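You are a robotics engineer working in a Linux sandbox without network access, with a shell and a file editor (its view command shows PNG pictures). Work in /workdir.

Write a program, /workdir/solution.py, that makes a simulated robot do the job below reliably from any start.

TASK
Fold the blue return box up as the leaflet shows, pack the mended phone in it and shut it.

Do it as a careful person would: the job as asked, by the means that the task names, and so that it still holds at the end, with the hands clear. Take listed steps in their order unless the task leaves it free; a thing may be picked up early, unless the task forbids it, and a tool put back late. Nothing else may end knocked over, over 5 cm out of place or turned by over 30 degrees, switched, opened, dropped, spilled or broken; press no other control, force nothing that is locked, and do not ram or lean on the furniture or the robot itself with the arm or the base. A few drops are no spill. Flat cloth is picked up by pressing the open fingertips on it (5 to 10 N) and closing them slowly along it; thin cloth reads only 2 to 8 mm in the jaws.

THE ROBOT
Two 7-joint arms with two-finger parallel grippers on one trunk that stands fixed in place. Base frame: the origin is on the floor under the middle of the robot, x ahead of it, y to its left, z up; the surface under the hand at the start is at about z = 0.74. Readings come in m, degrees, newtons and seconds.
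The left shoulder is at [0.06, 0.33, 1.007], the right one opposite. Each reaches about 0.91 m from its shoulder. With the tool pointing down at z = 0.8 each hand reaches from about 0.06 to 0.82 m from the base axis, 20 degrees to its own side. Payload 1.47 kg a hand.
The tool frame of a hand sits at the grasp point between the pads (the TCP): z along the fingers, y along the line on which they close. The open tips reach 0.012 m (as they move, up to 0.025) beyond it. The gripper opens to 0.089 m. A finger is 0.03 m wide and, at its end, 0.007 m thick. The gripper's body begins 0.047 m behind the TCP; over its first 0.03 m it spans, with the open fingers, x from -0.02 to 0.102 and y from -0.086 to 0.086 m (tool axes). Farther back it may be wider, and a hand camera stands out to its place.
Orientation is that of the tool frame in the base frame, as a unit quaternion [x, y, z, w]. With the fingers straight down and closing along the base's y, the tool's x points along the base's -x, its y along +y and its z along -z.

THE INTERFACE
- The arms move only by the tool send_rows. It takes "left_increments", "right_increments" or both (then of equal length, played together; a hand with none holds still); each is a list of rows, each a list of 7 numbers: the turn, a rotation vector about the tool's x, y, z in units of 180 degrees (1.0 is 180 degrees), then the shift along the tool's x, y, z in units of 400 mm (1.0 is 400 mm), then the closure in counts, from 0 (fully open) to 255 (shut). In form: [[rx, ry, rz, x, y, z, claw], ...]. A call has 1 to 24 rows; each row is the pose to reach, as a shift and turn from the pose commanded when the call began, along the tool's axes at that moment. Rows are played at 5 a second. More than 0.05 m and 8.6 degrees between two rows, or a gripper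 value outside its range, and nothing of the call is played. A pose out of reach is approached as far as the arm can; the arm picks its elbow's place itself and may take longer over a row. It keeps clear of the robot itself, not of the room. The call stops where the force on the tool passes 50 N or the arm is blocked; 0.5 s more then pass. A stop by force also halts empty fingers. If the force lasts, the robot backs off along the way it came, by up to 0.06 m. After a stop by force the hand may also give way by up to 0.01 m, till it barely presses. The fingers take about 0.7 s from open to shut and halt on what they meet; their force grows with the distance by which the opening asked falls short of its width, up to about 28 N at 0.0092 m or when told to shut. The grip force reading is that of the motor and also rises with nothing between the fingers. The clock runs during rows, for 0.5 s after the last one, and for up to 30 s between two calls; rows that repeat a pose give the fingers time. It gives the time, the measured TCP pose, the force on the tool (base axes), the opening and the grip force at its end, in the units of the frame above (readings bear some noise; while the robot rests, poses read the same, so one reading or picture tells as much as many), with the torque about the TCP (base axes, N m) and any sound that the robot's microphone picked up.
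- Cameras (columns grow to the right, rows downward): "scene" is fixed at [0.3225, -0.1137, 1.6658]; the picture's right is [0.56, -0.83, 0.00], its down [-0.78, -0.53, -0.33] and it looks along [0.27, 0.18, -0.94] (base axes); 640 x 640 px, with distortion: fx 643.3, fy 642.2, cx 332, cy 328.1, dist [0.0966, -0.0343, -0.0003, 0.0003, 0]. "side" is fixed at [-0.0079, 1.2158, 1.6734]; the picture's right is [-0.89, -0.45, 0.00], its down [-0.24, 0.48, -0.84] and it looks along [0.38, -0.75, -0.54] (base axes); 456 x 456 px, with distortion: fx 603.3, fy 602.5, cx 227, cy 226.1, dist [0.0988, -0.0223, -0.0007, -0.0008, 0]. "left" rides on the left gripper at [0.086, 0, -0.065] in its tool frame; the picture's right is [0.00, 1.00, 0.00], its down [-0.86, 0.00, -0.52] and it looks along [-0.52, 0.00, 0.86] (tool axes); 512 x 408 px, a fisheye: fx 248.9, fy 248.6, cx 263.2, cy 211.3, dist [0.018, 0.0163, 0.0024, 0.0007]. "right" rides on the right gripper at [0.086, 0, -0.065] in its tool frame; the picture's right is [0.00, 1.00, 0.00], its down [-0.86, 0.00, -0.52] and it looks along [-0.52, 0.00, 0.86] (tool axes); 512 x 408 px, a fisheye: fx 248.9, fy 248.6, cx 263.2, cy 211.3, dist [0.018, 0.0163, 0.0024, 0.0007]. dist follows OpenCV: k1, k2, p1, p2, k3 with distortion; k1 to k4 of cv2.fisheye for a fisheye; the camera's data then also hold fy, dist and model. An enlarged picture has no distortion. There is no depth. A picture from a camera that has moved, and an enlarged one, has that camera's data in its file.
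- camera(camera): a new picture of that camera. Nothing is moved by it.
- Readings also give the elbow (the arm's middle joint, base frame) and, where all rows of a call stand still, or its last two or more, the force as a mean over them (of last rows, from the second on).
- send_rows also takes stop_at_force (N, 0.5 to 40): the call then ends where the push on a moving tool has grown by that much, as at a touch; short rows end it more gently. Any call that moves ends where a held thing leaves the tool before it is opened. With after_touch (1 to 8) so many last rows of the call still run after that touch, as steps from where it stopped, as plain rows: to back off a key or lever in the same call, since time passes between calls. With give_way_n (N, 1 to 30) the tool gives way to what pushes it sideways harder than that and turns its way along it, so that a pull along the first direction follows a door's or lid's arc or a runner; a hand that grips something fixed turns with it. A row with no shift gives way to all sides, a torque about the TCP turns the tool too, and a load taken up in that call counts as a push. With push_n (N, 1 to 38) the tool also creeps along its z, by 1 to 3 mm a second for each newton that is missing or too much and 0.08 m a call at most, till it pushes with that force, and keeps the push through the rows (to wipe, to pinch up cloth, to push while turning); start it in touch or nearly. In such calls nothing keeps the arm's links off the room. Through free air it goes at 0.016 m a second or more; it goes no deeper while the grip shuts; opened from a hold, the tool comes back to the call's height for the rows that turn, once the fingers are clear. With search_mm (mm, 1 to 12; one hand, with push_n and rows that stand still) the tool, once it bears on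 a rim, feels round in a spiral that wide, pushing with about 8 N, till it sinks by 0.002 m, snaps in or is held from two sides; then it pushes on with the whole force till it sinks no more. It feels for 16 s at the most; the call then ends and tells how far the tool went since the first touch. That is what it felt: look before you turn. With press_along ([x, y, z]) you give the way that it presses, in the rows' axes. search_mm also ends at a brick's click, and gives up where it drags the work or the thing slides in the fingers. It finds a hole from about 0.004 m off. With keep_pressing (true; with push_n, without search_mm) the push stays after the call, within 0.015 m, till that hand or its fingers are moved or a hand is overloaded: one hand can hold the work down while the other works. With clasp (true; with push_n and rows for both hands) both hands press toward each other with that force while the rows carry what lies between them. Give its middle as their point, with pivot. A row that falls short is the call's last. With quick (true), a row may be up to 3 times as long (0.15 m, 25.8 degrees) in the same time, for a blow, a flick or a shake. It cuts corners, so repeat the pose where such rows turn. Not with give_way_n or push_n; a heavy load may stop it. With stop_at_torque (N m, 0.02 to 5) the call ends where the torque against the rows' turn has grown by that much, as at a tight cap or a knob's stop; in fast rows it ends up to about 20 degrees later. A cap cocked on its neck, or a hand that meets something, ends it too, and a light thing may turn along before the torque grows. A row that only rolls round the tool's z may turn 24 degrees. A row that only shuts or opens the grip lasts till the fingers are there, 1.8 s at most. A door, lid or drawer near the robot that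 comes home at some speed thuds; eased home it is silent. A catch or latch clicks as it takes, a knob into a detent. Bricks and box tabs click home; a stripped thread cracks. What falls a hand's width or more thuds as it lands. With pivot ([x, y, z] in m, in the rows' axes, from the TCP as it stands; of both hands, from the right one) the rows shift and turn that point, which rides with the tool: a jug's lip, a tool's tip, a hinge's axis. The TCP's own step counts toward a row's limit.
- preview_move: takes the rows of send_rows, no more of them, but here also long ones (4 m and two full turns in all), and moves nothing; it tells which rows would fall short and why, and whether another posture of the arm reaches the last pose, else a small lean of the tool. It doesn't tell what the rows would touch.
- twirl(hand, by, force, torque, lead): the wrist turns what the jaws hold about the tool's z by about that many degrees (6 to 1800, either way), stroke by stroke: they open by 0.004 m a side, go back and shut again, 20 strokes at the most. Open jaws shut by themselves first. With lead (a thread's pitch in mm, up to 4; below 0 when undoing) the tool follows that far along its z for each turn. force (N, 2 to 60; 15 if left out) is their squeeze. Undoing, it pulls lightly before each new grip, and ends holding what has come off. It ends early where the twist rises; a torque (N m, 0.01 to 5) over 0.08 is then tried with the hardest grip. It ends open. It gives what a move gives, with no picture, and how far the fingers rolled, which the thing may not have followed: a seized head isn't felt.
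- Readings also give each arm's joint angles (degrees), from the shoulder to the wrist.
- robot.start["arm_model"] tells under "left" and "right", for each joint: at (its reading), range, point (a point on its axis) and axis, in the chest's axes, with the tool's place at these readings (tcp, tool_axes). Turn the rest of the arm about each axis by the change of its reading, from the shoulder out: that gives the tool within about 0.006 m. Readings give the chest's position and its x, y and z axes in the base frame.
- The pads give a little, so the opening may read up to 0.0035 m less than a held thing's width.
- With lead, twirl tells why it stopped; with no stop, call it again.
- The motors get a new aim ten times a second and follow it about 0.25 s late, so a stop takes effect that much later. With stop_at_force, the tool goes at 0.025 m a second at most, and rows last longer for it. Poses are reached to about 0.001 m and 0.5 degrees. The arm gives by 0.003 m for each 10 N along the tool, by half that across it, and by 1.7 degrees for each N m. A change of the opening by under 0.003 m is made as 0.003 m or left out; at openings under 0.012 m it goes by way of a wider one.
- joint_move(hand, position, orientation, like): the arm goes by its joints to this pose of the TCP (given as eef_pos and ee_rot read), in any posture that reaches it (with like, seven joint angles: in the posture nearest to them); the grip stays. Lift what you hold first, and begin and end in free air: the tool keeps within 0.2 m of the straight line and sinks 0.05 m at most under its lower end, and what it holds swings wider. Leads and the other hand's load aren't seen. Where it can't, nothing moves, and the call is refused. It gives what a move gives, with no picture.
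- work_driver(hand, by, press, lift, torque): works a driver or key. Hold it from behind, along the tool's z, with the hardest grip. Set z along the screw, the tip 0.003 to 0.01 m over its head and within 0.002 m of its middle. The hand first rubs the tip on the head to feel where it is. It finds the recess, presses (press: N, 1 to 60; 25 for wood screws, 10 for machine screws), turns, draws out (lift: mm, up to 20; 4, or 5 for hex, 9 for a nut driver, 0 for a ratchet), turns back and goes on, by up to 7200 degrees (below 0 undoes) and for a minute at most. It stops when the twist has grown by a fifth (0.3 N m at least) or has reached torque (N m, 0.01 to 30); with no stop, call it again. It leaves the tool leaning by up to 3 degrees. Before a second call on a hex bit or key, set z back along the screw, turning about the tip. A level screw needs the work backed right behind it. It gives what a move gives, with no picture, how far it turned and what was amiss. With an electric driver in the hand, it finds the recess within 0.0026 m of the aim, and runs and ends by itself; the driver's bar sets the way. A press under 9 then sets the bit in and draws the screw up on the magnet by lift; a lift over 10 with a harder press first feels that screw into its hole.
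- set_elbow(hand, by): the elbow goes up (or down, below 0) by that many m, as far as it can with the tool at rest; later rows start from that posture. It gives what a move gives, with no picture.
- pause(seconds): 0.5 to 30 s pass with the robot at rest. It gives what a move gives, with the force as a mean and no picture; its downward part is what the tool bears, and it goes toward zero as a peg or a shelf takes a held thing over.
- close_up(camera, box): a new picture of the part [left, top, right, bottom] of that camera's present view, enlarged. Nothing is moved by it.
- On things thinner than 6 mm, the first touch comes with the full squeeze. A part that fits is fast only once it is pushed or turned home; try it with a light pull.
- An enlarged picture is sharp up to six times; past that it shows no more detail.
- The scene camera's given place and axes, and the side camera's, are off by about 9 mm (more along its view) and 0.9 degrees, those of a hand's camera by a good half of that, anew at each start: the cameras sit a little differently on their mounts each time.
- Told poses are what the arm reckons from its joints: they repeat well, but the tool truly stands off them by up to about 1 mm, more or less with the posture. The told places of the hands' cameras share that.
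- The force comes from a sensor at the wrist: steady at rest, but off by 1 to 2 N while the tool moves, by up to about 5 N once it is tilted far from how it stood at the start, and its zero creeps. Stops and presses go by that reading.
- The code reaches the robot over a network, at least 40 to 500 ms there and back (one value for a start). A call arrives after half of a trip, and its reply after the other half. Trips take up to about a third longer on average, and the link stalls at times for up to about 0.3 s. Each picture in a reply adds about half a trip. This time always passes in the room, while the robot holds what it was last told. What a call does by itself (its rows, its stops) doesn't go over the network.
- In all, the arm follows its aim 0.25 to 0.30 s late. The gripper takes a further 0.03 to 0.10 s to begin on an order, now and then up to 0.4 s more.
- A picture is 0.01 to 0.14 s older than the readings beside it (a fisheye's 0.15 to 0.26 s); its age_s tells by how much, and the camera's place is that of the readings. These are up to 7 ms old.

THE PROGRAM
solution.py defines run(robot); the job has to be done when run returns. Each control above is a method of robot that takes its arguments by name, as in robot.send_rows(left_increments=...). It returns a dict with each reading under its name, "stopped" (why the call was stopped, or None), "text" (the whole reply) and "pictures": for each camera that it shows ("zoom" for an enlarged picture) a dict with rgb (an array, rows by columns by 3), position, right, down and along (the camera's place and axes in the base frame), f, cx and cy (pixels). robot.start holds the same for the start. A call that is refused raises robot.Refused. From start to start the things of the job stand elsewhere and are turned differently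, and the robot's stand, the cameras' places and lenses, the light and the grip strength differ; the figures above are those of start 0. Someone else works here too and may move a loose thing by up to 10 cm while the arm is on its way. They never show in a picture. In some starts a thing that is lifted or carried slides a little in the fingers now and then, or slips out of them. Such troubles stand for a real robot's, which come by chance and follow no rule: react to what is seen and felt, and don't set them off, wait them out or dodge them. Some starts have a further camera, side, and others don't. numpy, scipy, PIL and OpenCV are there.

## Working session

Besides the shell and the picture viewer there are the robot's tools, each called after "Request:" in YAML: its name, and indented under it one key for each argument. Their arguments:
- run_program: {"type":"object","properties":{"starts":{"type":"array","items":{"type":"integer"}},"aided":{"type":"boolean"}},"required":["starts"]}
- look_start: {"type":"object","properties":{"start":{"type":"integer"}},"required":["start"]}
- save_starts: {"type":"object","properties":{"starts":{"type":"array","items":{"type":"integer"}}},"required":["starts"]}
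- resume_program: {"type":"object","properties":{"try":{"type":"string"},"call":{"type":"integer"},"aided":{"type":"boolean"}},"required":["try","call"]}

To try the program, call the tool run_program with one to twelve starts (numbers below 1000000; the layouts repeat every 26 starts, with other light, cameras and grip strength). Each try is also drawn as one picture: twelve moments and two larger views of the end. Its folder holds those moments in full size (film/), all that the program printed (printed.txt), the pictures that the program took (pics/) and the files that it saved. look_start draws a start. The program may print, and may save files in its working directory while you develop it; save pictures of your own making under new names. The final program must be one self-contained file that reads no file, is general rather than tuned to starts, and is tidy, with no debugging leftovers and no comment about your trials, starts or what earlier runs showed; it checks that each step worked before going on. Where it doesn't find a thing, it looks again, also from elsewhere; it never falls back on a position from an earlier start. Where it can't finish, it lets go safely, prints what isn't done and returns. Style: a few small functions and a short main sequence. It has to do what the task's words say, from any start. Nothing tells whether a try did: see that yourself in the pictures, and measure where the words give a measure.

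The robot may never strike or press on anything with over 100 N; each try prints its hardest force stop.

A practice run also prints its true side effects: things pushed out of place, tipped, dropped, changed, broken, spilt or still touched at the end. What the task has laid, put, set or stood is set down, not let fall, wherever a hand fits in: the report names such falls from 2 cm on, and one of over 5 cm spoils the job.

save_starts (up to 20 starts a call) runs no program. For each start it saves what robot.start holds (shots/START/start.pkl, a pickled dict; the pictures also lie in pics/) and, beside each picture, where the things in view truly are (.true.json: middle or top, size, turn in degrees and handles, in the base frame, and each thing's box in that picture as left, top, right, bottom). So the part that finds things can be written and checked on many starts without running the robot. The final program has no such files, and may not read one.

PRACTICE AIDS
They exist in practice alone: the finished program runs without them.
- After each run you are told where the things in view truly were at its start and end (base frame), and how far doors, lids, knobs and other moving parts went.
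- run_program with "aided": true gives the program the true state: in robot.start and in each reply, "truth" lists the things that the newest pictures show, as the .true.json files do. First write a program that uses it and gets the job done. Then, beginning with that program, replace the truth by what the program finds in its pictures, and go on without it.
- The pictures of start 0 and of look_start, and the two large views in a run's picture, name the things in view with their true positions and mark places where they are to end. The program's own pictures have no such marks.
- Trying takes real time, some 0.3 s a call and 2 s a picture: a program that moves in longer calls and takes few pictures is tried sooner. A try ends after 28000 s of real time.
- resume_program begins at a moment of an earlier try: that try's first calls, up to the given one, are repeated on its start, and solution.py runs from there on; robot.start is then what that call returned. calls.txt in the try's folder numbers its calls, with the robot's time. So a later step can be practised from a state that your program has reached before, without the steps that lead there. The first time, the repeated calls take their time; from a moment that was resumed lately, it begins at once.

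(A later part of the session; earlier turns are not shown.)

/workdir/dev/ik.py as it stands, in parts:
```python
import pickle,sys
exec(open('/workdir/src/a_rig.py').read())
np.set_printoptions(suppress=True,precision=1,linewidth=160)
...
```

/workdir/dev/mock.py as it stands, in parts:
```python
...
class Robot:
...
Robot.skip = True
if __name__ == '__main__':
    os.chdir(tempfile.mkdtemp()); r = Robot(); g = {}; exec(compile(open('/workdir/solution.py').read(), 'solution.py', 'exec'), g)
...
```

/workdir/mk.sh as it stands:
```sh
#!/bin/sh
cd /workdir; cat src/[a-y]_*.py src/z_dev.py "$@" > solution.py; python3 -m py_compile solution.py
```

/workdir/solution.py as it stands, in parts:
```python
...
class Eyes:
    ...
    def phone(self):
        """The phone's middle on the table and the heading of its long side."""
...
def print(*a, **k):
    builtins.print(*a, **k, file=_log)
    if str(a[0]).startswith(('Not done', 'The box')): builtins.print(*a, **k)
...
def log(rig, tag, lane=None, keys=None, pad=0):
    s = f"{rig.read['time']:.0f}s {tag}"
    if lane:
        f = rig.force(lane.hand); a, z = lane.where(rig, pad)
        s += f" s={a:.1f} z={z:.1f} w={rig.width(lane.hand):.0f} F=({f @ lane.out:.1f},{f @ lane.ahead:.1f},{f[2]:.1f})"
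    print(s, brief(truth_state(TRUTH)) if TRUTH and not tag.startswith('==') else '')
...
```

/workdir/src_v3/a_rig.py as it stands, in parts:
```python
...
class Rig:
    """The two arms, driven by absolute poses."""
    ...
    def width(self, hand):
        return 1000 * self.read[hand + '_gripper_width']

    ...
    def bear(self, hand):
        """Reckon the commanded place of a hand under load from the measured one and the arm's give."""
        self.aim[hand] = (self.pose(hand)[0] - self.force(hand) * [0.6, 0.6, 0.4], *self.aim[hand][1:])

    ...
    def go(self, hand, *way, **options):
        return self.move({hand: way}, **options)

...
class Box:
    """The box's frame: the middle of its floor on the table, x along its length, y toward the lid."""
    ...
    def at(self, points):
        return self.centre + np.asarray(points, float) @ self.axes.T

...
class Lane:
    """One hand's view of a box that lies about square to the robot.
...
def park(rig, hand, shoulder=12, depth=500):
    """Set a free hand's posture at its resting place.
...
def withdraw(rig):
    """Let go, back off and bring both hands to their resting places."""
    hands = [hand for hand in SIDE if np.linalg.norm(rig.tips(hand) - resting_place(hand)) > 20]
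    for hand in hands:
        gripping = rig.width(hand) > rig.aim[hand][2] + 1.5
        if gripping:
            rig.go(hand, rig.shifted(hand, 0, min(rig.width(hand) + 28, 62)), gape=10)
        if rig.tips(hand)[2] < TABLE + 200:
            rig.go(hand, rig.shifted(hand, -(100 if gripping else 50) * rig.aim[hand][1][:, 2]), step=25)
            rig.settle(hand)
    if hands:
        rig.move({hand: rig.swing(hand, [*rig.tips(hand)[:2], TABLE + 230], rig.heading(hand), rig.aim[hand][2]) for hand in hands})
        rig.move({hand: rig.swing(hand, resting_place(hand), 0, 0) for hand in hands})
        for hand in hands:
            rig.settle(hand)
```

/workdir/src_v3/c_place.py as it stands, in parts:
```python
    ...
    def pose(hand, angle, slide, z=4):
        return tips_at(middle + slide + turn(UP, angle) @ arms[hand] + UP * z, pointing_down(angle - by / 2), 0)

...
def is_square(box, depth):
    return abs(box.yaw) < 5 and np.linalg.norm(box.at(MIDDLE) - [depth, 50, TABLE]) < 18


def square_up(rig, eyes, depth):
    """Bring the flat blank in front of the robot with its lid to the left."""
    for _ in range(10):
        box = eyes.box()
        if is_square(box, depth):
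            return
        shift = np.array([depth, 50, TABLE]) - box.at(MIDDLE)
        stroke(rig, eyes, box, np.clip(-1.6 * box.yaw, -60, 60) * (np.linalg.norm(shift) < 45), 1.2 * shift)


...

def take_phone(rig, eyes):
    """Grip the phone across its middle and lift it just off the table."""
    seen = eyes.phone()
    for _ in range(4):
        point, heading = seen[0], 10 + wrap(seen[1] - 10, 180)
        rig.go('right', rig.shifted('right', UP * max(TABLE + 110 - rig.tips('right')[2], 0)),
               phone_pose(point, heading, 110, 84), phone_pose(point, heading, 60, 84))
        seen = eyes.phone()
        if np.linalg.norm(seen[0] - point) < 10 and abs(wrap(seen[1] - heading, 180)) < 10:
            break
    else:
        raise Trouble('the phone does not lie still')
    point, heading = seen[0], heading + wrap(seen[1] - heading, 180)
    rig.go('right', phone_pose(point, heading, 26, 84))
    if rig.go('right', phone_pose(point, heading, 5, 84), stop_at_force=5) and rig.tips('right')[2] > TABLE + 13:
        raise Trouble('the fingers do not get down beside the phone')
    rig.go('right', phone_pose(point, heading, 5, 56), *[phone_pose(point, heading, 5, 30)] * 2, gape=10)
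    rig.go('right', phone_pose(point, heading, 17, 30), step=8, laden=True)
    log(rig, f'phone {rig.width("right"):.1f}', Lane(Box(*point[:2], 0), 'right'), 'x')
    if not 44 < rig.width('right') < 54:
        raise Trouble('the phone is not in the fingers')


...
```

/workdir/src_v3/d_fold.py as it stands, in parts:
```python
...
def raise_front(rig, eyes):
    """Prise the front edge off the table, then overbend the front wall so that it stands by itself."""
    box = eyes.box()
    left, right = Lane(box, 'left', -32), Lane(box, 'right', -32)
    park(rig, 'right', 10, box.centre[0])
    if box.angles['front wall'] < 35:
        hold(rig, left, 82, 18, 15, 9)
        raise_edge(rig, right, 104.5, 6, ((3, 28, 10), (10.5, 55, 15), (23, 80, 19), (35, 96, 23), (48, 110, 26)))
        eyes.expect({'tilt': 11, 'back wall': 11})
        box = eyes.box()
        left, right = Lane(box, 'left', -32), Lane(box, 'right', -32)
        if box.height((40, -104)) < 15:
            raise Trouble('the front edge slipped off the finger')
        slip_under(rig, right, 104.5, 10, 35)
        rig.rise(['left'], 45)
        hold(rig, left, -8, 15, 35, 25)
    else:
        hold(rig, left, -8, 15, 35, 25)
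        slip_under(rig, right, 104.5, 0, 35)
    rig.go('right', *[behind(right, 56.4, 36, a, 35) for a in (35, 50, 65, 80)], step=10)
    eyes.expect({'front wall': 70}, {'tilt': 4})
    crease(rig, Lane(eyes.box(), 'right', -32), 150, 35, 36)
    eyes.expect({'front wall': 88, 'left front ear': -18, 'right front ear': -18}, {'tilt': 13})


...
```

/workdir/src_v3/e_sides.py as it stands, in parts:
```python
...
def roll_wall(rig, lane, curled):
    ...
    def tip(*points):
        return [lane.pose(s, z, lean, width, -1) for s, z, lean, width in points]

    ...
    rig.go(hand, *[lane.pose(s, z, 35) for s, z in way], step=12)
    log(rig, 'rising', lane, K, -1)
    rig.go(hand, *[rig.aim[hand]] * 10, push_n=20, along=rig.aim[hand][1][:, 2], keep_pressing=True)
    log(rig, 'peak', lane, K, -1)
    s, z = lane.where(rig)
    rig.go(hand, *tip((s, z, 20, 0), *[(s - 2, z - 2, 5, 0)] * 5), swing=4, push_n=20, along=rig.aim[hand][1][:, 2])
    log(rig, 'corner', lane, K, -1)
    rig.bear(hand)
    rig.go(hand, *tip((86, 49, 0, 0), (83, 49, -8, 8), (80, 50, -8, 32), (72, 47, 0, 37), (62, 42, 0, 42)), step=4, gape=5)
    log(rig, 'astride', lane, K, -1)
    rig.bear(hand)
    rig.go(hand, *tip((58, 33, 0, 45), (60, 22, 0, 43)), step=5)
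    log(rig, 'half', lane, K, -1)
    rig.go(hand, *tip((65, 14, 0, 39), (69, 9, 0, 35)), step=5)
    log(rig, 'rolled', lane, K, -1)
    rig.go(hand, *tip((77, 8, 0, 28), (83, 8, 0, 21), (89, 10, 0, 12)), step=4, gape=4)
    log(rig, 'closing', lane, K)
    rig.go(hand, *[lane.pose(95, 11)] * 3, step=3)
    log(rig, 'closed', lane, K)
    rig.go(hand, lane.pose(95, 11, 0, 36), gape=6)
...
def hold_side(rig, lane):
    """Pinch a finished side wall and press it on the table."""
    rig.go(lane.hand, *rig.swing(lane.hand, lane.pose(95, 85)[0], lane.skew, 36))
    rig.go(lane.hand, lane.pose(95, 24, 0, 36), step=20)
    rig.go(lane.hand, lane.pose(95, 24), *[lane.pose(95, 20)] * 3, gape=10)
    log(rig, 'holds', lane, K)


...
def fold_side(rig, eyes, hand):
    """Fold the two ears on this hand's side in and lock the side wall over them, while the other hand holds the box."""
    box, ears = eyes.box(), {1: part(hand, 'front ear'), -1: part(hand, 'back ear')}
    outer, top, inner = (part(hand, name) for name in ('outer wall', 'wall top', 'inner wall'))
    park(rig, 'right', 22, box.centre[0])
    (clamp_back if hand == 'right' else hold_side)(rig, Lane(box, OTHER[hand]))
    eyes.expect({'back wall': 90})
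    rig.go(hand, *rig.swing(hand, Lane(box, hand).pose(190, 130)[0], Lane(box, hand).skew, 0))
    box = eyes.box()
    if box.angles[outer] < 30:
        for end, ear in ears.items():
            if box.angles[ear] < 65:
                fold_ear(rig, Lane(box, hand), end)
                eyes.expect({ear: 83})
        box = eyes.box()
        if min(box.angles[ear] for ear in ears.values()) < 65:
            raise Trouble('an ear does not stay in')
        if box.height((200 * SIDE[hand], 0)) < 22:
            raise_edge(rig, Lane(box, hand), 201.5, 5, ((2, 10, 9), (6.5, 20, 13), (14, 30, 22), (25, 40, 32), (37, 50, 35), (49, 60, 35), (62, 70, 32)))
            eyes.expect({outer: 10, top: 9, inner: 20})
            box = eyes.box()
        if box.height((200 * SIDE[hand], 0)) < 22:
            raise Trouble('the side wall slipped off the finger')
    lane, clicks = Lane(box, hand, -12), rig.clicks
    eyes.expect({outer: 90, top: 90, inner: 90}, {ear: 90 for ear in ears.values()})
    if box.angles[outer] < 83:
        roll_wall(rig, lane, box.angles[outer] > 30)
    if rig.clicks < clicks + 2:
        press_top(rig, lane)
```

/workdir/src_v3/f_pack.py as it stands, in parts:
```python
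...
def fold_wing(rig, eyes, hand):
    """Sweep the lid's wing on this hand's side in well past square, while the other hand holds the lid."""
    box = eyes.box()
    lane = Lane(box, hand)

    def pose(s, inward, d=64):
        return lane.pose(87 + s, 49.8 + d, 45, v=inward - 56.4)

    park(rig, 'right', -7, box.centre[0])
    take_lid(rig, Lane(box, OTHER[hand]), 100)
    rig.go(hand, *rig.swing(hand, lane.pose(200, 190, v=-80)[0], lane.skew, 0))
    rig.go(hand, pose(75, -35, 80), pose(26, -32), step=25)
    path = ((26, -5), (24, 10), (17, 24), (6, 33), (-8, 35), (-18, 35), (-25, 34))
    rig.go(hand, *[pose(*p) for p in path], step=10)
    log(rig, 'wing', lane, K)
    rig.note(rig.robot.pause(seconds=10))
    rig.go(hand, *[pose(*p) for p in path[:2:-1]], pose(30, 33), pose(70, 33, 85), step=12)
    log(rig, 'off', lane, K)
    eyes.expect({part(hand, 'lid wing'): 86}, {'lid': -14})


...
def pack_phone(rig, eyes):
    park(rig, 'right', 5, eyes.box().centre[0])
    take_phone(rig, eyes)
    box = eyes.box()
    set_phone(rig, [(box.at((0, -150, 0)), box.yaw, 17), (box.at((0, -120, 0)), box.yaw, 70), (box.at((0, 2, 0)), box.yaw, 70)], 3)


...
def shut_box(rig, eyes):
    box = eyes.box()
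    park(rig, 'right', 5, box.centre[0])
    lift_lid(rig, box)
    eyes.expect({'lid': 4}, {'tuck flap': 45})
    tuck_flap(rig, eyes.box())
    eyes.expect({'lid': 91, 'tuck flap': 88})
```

View /workdir/dev/v.png

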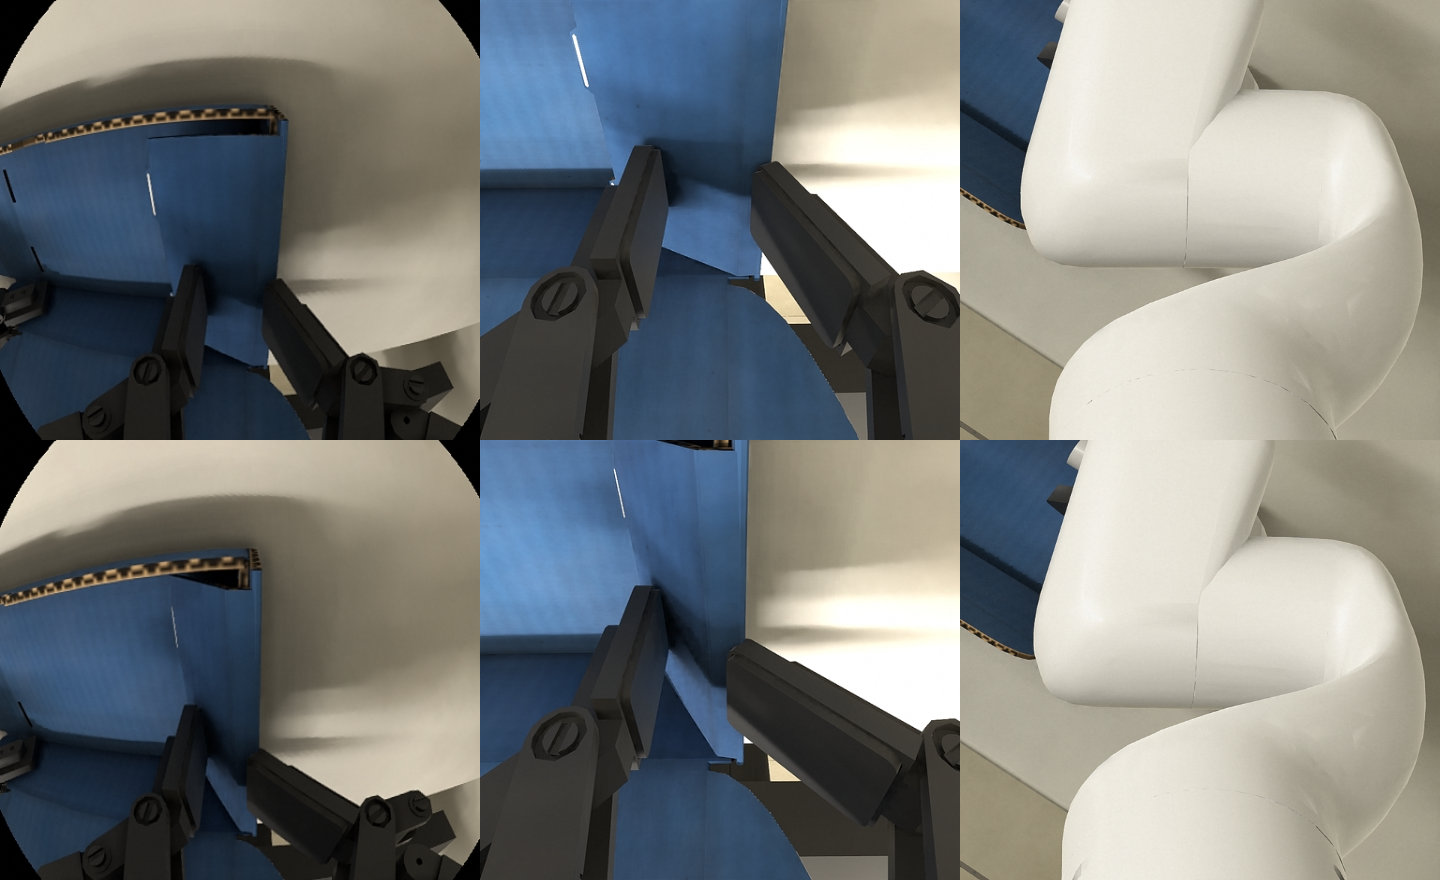

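```bash
cd /workdir; python3 - <<'E'
p='src/e_sides.py'; s=open(p).read()
s=s.replace("(83, 49, -8, 8), (80, 50, -8, 32), (72, 47, 0, 37), (62, 42, 0, 42))","(83, 50, -8, 8), (80, 51, -8, 32), (77, 50, -6, 52), (62, 42, 0, 57))")
s=s.replace("tip((58, 33, 0, 45), (60, 22, 0, 43))","tip((58, 33, 0, 53), (60, 22, 0, 44))")
open(p,'w').write(s)
p='src/a_rig.py'; s=open(p).read()
s=s.replace("min(rig.width(hand) + 28, 62)","62")
open(p,'w').write(s)
p='src/c_place.py'; s=open(p).read()
s=s.replace('''    take_phone(rig, eyes)
    set_phone(rig, [(np.array''','''    park(rig, 'right', 20)
    take_phone(rig, eyes)
    set_phone(rig, [(np.array''')
s=s.replace('''    for _ in range(10):
        box = eyes.box()''','''    park(rig, 'right', 12, depth)
    for _ in range(10):
        box = eyes.box()''')
open(p,'w').write(s)
p='dev/mock.py'; s=open(p).read()
s=s[:s.index("if __name__")]+'''def fake(r, lay=560, phone=(500, 0, 30)):
    os.chdir(tempfile.mkdtemp()); g = {}; exec(compile(open('/workdir/solution.py').read(), 'solution.py', 'exec'), g)
    E = g['Eyes']; S = g['STATE']; P = [np.array([*phone[:2], 740.]), phone[2]]; n = [0]
    def calibrate(self):
        self.find_blank = lambda v: np.r_[lay, 45, 740, np.zeros(19)]; self.look = lambda c=0: [g['View']('scene', r.start['pictures']['scene'], np.zeros(6))]
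        g['share'] = lambda *a: 1; g['fit'] = lambda v, s, *a: s
        real(self)
    def box(self):
        for c in self.changes:
            for k, v in c.items(): self.state[S.index(k)] = v
            if 'left outer wall' in c and c['left outer wall'] > 50 or 'right outer wall' in c and c['right outer wall'] > 50: self.rig.clicks += 2
        self.changes = []; return g['Box'](self.state[0], self.state[1], self.state[3], self.state.copy())
    def set_phone(rig, way, floor):
        sp(rig, way, floor); P[:] = way[-1][:2]
    def stroke(rig, eyes, b, by, shift):
        st(rig, eyes, b, by, shift); eyes.state[:2] += shift[:2] / 1.2; yaw = (50, -50, 0)[n[0]]; n[0] += 1
        m = g['Box'](*eyes.state[:2], eyes.state[3]).at(g['MIDDLE']); eyes.state[3] = yaw; eyes.state[:3] = m - g['turn'](g['UP'], yaw) @ g['MIDDLE']
    real, sp, st = E.calibrate, g['set_phone'], g['stroke']; g['set_phone'], g['stroke'] = set_phone, stroke
    E.calibrate, E.box, E.phone = calibrate, box, lambda self: P
    return g
if __name__ == '__main__':
    r = Robot(); fake(r)['run'](r); print('mock ok', r.n, 'calls', round(r.s['time']), 's'); os.system('grep -h "TROUBLE" log.txt')
'''
open(p,'w').write(s)
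E
./mk.sh; python3 dev/mock.py
cat > dev/w10.py <<'E'
import sys; sys.path.insert(0,'/workdir/dev')
import mock, numpy as np, ik as I, multiprocessing as mp
from scipy.spatial.transform import Rotation as Rot
class R2(mock.Robot):
    def __init__(s):
        super().__init__(5); s.m=s.start['arm_model']['right']; s.q=np.array(s.m['at'],float); s.rec={}; s.key=None
    def send_rows(s,left_increments=None,right_increments=None,**o):
        if right_increments:
            R=Rot.from_quat(s.s['right_ee_rot']); p=np.array(s.s['right_eef_pos'])*1000
            for a in np.array(right_increments)[::-2][::-1]:
                s.q=I.ik(s.m,s.q,p+R.apply(a[3:6]*400),(R*Rot.from_rotvec(a[:3]*np.pi)).as_matrix(),3)
            t,r,P,A=I.fk(s.m,s.q); s.rec.setdefault(s.key,[]).append(P[3][1]-110*abs(A[3][1])+105)
        return super().send_rows(left_increments,right_increments,**o)
    def joint_move(s,hand,position,orientation,like=None):
        if hand=='right':
            s.key=(len(s.rec),sys._getframe(3).f_code.co_name); s.q=I.ik(s.m,like,np.array(position)*1000,Rot.from_quat(orientation).as_matrix())
        return super().joint_move(hand,position,orientation,like)
def job(a):
    lay,ph,d=a; r=R2(); g=mock.fake(r,lay,ph); pk=g['park']
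    g['park']=lambda rig,hand,shoulder=12,depth=500: pk(rig,hand,shoulder+d,depth)
    g['run'](r); return {k:min(v) for k,v in r.rec.items()}
D=(-16,-8,0,8,16)
for lay,ph in ((450,(480,-200,-60)),(560,(700,-210,80)),(660,(630,-235,40))):
    with mp.Pool(2) as P: out=P.map(job,[(lay,ph,d) for d in D])
    for k in out[0]: print(lay,k[1].ljust(14),[round(o[k]) for o in out])
E
python3 dev/w10.py | grep -v "The box"
```

```text
The box is folded and shut, with the phone in it.
mock ok 285 calls 622 s
450 run            [-439, -301, -299, -314, -326]
450 clear_phone    [-336, -332, -335, -350, -365]
450 square_up      [-313, -296, -303, -318, -330]
450 raise_front    [-320, -313, -312, -322, -333]
450 raise_back     [-300, -312, -323, -332, -342]
450 turn_by_front  [-290, -281, -281, -298, -312]
450 fold_side      [-403, -362, -341, -337, -346]
450 fold_side      [-317, -327, -337, -346, -355]
450 fold_wing      [-292, -303, -313, -323, -332]
450 fold_wing      [-321, -326, -331, -337, -343]
450 bend_flap      [-297, -287, -297, -310, -321]
450 turn_by_side   [-322, -329, -337, -345, -353]
450 pack_phone     [-341, -336, -332, -333, -342]
450 shut_box       [-386, -331, -312, -323, -334]
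560 run            [-316, -303, -296, -306, -319]
560 clear_phone    [-336, -346, -358, -370, -384]
560 square_up      [-298, -313, -325, -336, -346]
560 raise_front    [-364, -342, -326, -326, -336]
560 raise_back     [-329, -338, -346, -355, -366]
560 turn_by_front  [-280, -296, -309, -319, -328]
560 fold_side      [-387, -362, -343, -344, -353]
560 fold_side      [-323, -333, -342, -352, -361]
560 fold_wing      [-302, -312, -321, -330, -338]
560 fold_wing      [-328, -328, -329, -333, -341]
560 bend_flap      [-289, -291, -305, -317, -327]
560 turn_by_side   [-324, -332, -340, -349, -358]
560 pack_phone     [-353, -341, -333, -342, -351]
560 shut_box       [-361, -331, -322, -331, -340]
660 run            [-296, -290, -284, -278, -302]
660 clear_phone    [-332, -342, -352, -363, -375]
660 square_up      [-315, -327, -338, -348, -359]
660 raise_front    [-361, -342, -331, -341, -351]
660 raise_back     [-343, -351, -361, -371, -384]
660 turn_by_front  [-298, -311, -321, -331, -340]
660 fold_side      [-365, -350, -350, -358, -367]
660 fold_side      [-335, -345, -355, -365, -376]
660 fold_wing      [-315, -324, -332, -341, -349]
660 fold_wing      [-348, -340, -333, -339, -348]
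660 bend_flap      [-292, -306, -318, -329, -339]
660 turn_by_side   [-329, -338, -347, -357, -369]
660 pack_phone     [-341, -335, -345, -354, -365]
660 shut_box       [-340, -325, -335, -344, -353]
```

```bash
cd /workdir; python3 - <<'E'
def sub(p,*pairs):
    s=open(p).read()
    for a,b in pairs:
        assert s.count(a)==1,(a,s.count(a)); s=s.replace(a,b)
    open(p,'w').write(s)
sub('src/c_place.py',("park(rig, 'right', 20)","park(rig, 'right', 6)"),("park(rig, 'right', 12, depth)","park(rig, 'right', 4, depth)"))
sub('src/d_fold.py',("""-15)
    park(rig, 'right', 10,""","""-15)
    park(rig, 'right', -6,"""),("""(box.yaw)
    park(rig, 'right', 10,""","""(box.yaw)
    park(rig, 'right', 2,"""))
sub('src/e_sides.py',("park(rig, 'right', 22,","park(rig, 'right', 22 if hand == 'right' else 6,"))
sub('src/f_pack.py',("""-7, box.centre[0])
    hold_side(rig, Lane(box, 'right', 25, box""","""-22, box.centre[0])
    hold_side(rig, Lane(box, 'right', 25, box"""),("park(rig, 'right', 5, eyes","park(rig, 'right', 1, eyes"),("park(rig, 'right', 5, box","park(rig, 'right', 2, box"))
E
cat > dev/ed.py <<'E'
def sub(p,*pairs):
    p='/workdir/src/'+p; s=open(p).read()
    for a,b in pairs:
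        assert s.count(a)==1,(a,s.count(a)); s=s.replace(a,b)
    open(p,'w').write(s)
E
cat > dev/x1.py <<'E'


def run(robot):
    rig = Rig(robot); rig.aim['right'] = (*rig.pose('right'), 0)
    lane = Lane(Box(525, 65, 90), 'right', -12); log(rig, 'now', lane, None, -1)
    src = inspect.getsource(roll_wall) if False else None
    hand = 'right'
    def tip(*points):
        return [lane.pose(s, z, lean, width, -1) for s, z, lean, width in points]
    rig.bear(hand)
    rig.go(hand, *tip((86, 49, 0, 0), (83, 50, -8, 8), (80, 51, -8, 32), (77, 50, -6, 52), (62, 42, 0, 57)), step=4, gape=5)
    log(rig, 'astride', lane, K, -1)
    rig.bear(hand)
    rig.go(hand, *tip((58, 33, 0, 53), (60, 22, 0, 44)), step=5)
    log(rig, 'half', lane, K, -1)
    rig.go(hand, *tip((65, 14, 0, 39), (69, 9, 0, 35)), step=5)
    log(rig, 'rolled', lane, K, -1)
    rig.go(hand, *tip((77, 8, 0, 28), (83, 8, 0, 21), (89, 10, 0, 12)), step=4, gape=4)
    log(rig, 'closing', lane, K)
E
./mk.sh dev/x1.py
```

```text
(no output)
```

Request:
resume_program:
  try: "081_start0"
  call: 255
  aided: true

```text
start 0: the program ran to its end; ended at 393 s after 4 calls; force stops 0; side effects: return box back is still touched; return box right back ear is still touched; return box left side is still touched; return box left inner is still touched; picture: runs/083_start0/film.png
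truly, at the start (base frame, m): blue return box middle [0.636, 0.031, 0.741], turned 55.0 degrees; mended phone middle [0.594, -0.205, 0.748], turned 69.0 degrees; blue return box inside top [0.633, 0.033, 0.743], turned 55.0 degrees; blue return box left inner wall middle [0.536, -0.114, 0.741], turned to 0.0 degrees (shut 90.0, open 0.0); blue return box left wall top middle [0.551, -0.092, 0.741], turned to 0.0 degrees (shut 90.0, open 0.0); blue return box left front ear middle [0.634, -0.112, 0.741], turned to -0.0 degrees (shut 90.0, open 0.0); blue return box left outer wall middle [0.567, -0.07, 0.741], turned to 0.0 degrees (shut 90.0, open 0.0); blue return box tuck flap middle [0.443, 0.165, 0.741], turned to -0.0 degrees (shut 90.0, open 0.0); blue return box lid middle [0.505, 0.122, 0.741], turned to -0.0 degrees (shut 90.0, open 0.0); blue return box left back ear middle [0.503, -0.022, 0.741], turned to 0.0 degrees (shut 90.0, open 0.0); blue return box left lid wing middle [0.444, 0.037, 0.741], turned to 0.0 degrees (shut 90.0, open 0.0); blue return box right lid wing middle [0.563, 0.208, 0.741], turned to 0.0 degrees (shut 90.0, open 0.0); blue return box back wall middle [0.57, 0.077, 0.741], turned to -0.0 degrees (shut 90.0, open 0.0); blue return box front wall middle [0.702, -0.015, 0.741], turned to 0.0 degrees (shut 90.0, open 0.0); blue return box right back ear middle [0.639, 0.174, 0.741], turned to 0.0 degrees (shut 90.0, open 0.0); blue return box right outer wall middle [0.706, 0.132, 0.741], turned to 0.0 degrees (shut 90.0, open 0.0)
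truly, at the end (base frame, m): blue return box middle [0.522, 0.062, 0.742], turned 90.0 degrees; mended phone middle [0.54, -0.296, 0.748], turned 90.0 degrees; blue return box inside top [0.518, 0.062, 0.743], turned 90.0 degrees; blue return box left inner wall middle [0.522, -0.027, 0.769], turned to 100.1 degrees (shut 90.0, open 0.0); blue return box left outer wall middle [0.522, -0.036, 0.766], turned to 89.2 degrees (shut 90.0, open 0.0); blue return box right back ear middle [0.466, 0.182, 0.764], turned to -0.0 degrees (shut 90.0, open 0.0); blue return box left wall top middle [0.521, -0.033, 0.791], turned to 72.8 degrees (shut 90.0, open 0.0); blue return box left back ear middle [0.49, -0.033, 0.765], turned to 89.5 degrees (shut 90.0, open 0.0); blue return box left front ear middle [0.555, -0.033, 0.766], turned to 89.4 degrees (shut 90.0, open 0.0); blue return box right outer wall middle [0.523, 0.185, 0.742], turned to 0.7 degrees (shut 90.0, open 0.0); blue return box right lid wing middle [0.446, 0.167, 0.842], turned to 0.1 degrees (shut 90.0, open 0.0); blue return box right wall top middle [0.523, 0.212, 0.742], turned to 0.0 degrees (shut 90.0, open 0.0); blue return box left lid wing middle [0.445, -0.041, 0.843], turned to 0.3 degrees (shut 90.0, open 0.0); blue return box right inner wall middle [0.523, 0.239, 0.742], turned to -0.0 degrees (shut 90.0, open 0.0); blue return box back wall middle [0.466, 0.063, 0.766], turned to 89.9 degrees (shut 90.0, open 0.0); blue return box front wall middle [0.58, 0.062, 0.766], turned to 86.8 degrees (shut 90.0, open 0.0)
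truly, parts that move: blue return box left inner wall turns from 90 (shut) to 0 (open) degrees: 0 at the start, 0 to 100.1 on the way, 100.1 at the end; blue return box left wall top turns from 90 (shut) to 0 (open) degrees: 0 at the start, 0 to 98.9 on the way, 72.8 at the end; blue return box left front ear turns from 90 (shut) to 0 (open) degrees: -0 at the start, -49.8 to 143.5 on the way, 89.4 at the end; blue return box left outer wall turns from 90 (shut) to 0 (open) degrees: 0 at the start, 0 to 90.7 on the way, 89.2 at the end; blue return box tuck flap turns from 90 (shut) to 0 (open) degrees: -0 at the start, -0.2 to 1.9 on the way, -0.2 at the end; blue return box lid turns from 90 (shut) to 0 (open) degrees: -0 at the start, -44.6 to 9.8 on the way, -21 at the end; blue return box left back ear turns from 90 (shut) to 0 (open) degrees: 0 at the start, -5.6 to 145.5 on the way, 89.5 at the end; blue return box left lid wing turns from 90 (shut) to 0 (open) degrees: 0 at the start, 0 to 0.4 on the way, 0.3 at the end
```

```bash
cd /workdir; cat runs/083_start0/log.txt
```

```text
382s now s=78.7 z=43.1 w=0 F=(3.0,-2.2,19.8) [524,65,90] bw=90 l=-21 lfe=90 lbe=90 low=91 lwt=98 liw=35
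387s astride s=65.0 z=38.9 w=57 F=(-1.1,-0.5,4.2) [521,61,89] fw=86 bw=90 l=-21 lfe=88 lbe=89 low=77 lwt=76 liw=42
388s half s=59.5 z=21.4 w=44 F=(-0.1,-0.1,1.0) [522,62,89] fw=87 bw=90 l=-21 lfe=89 lbe=89 low=89 lwt=94 liw=36
390s rolled s=69.0 z=9.5 w=34 F=(0.0,0.2,3.1) [522,62,90] fw=87 bw=90 l=-21 lfe=90 lbe=90 low=90 lwt=99 liw=49
393s closing s=95.1 z=8.7 w=15 F=(0.8,-0.2,-1.1) [522,62,90] fw=87 bw=90 l=-21 lfe=89 lbe=90 low=89 lwt=73 liw=100
```

```bash
cd /workdir; ./mk.sh; python3 dev/mock.py
```

```text
The box is folded and shut, with the phone in it.
mock ok 285 calls 622 s
```

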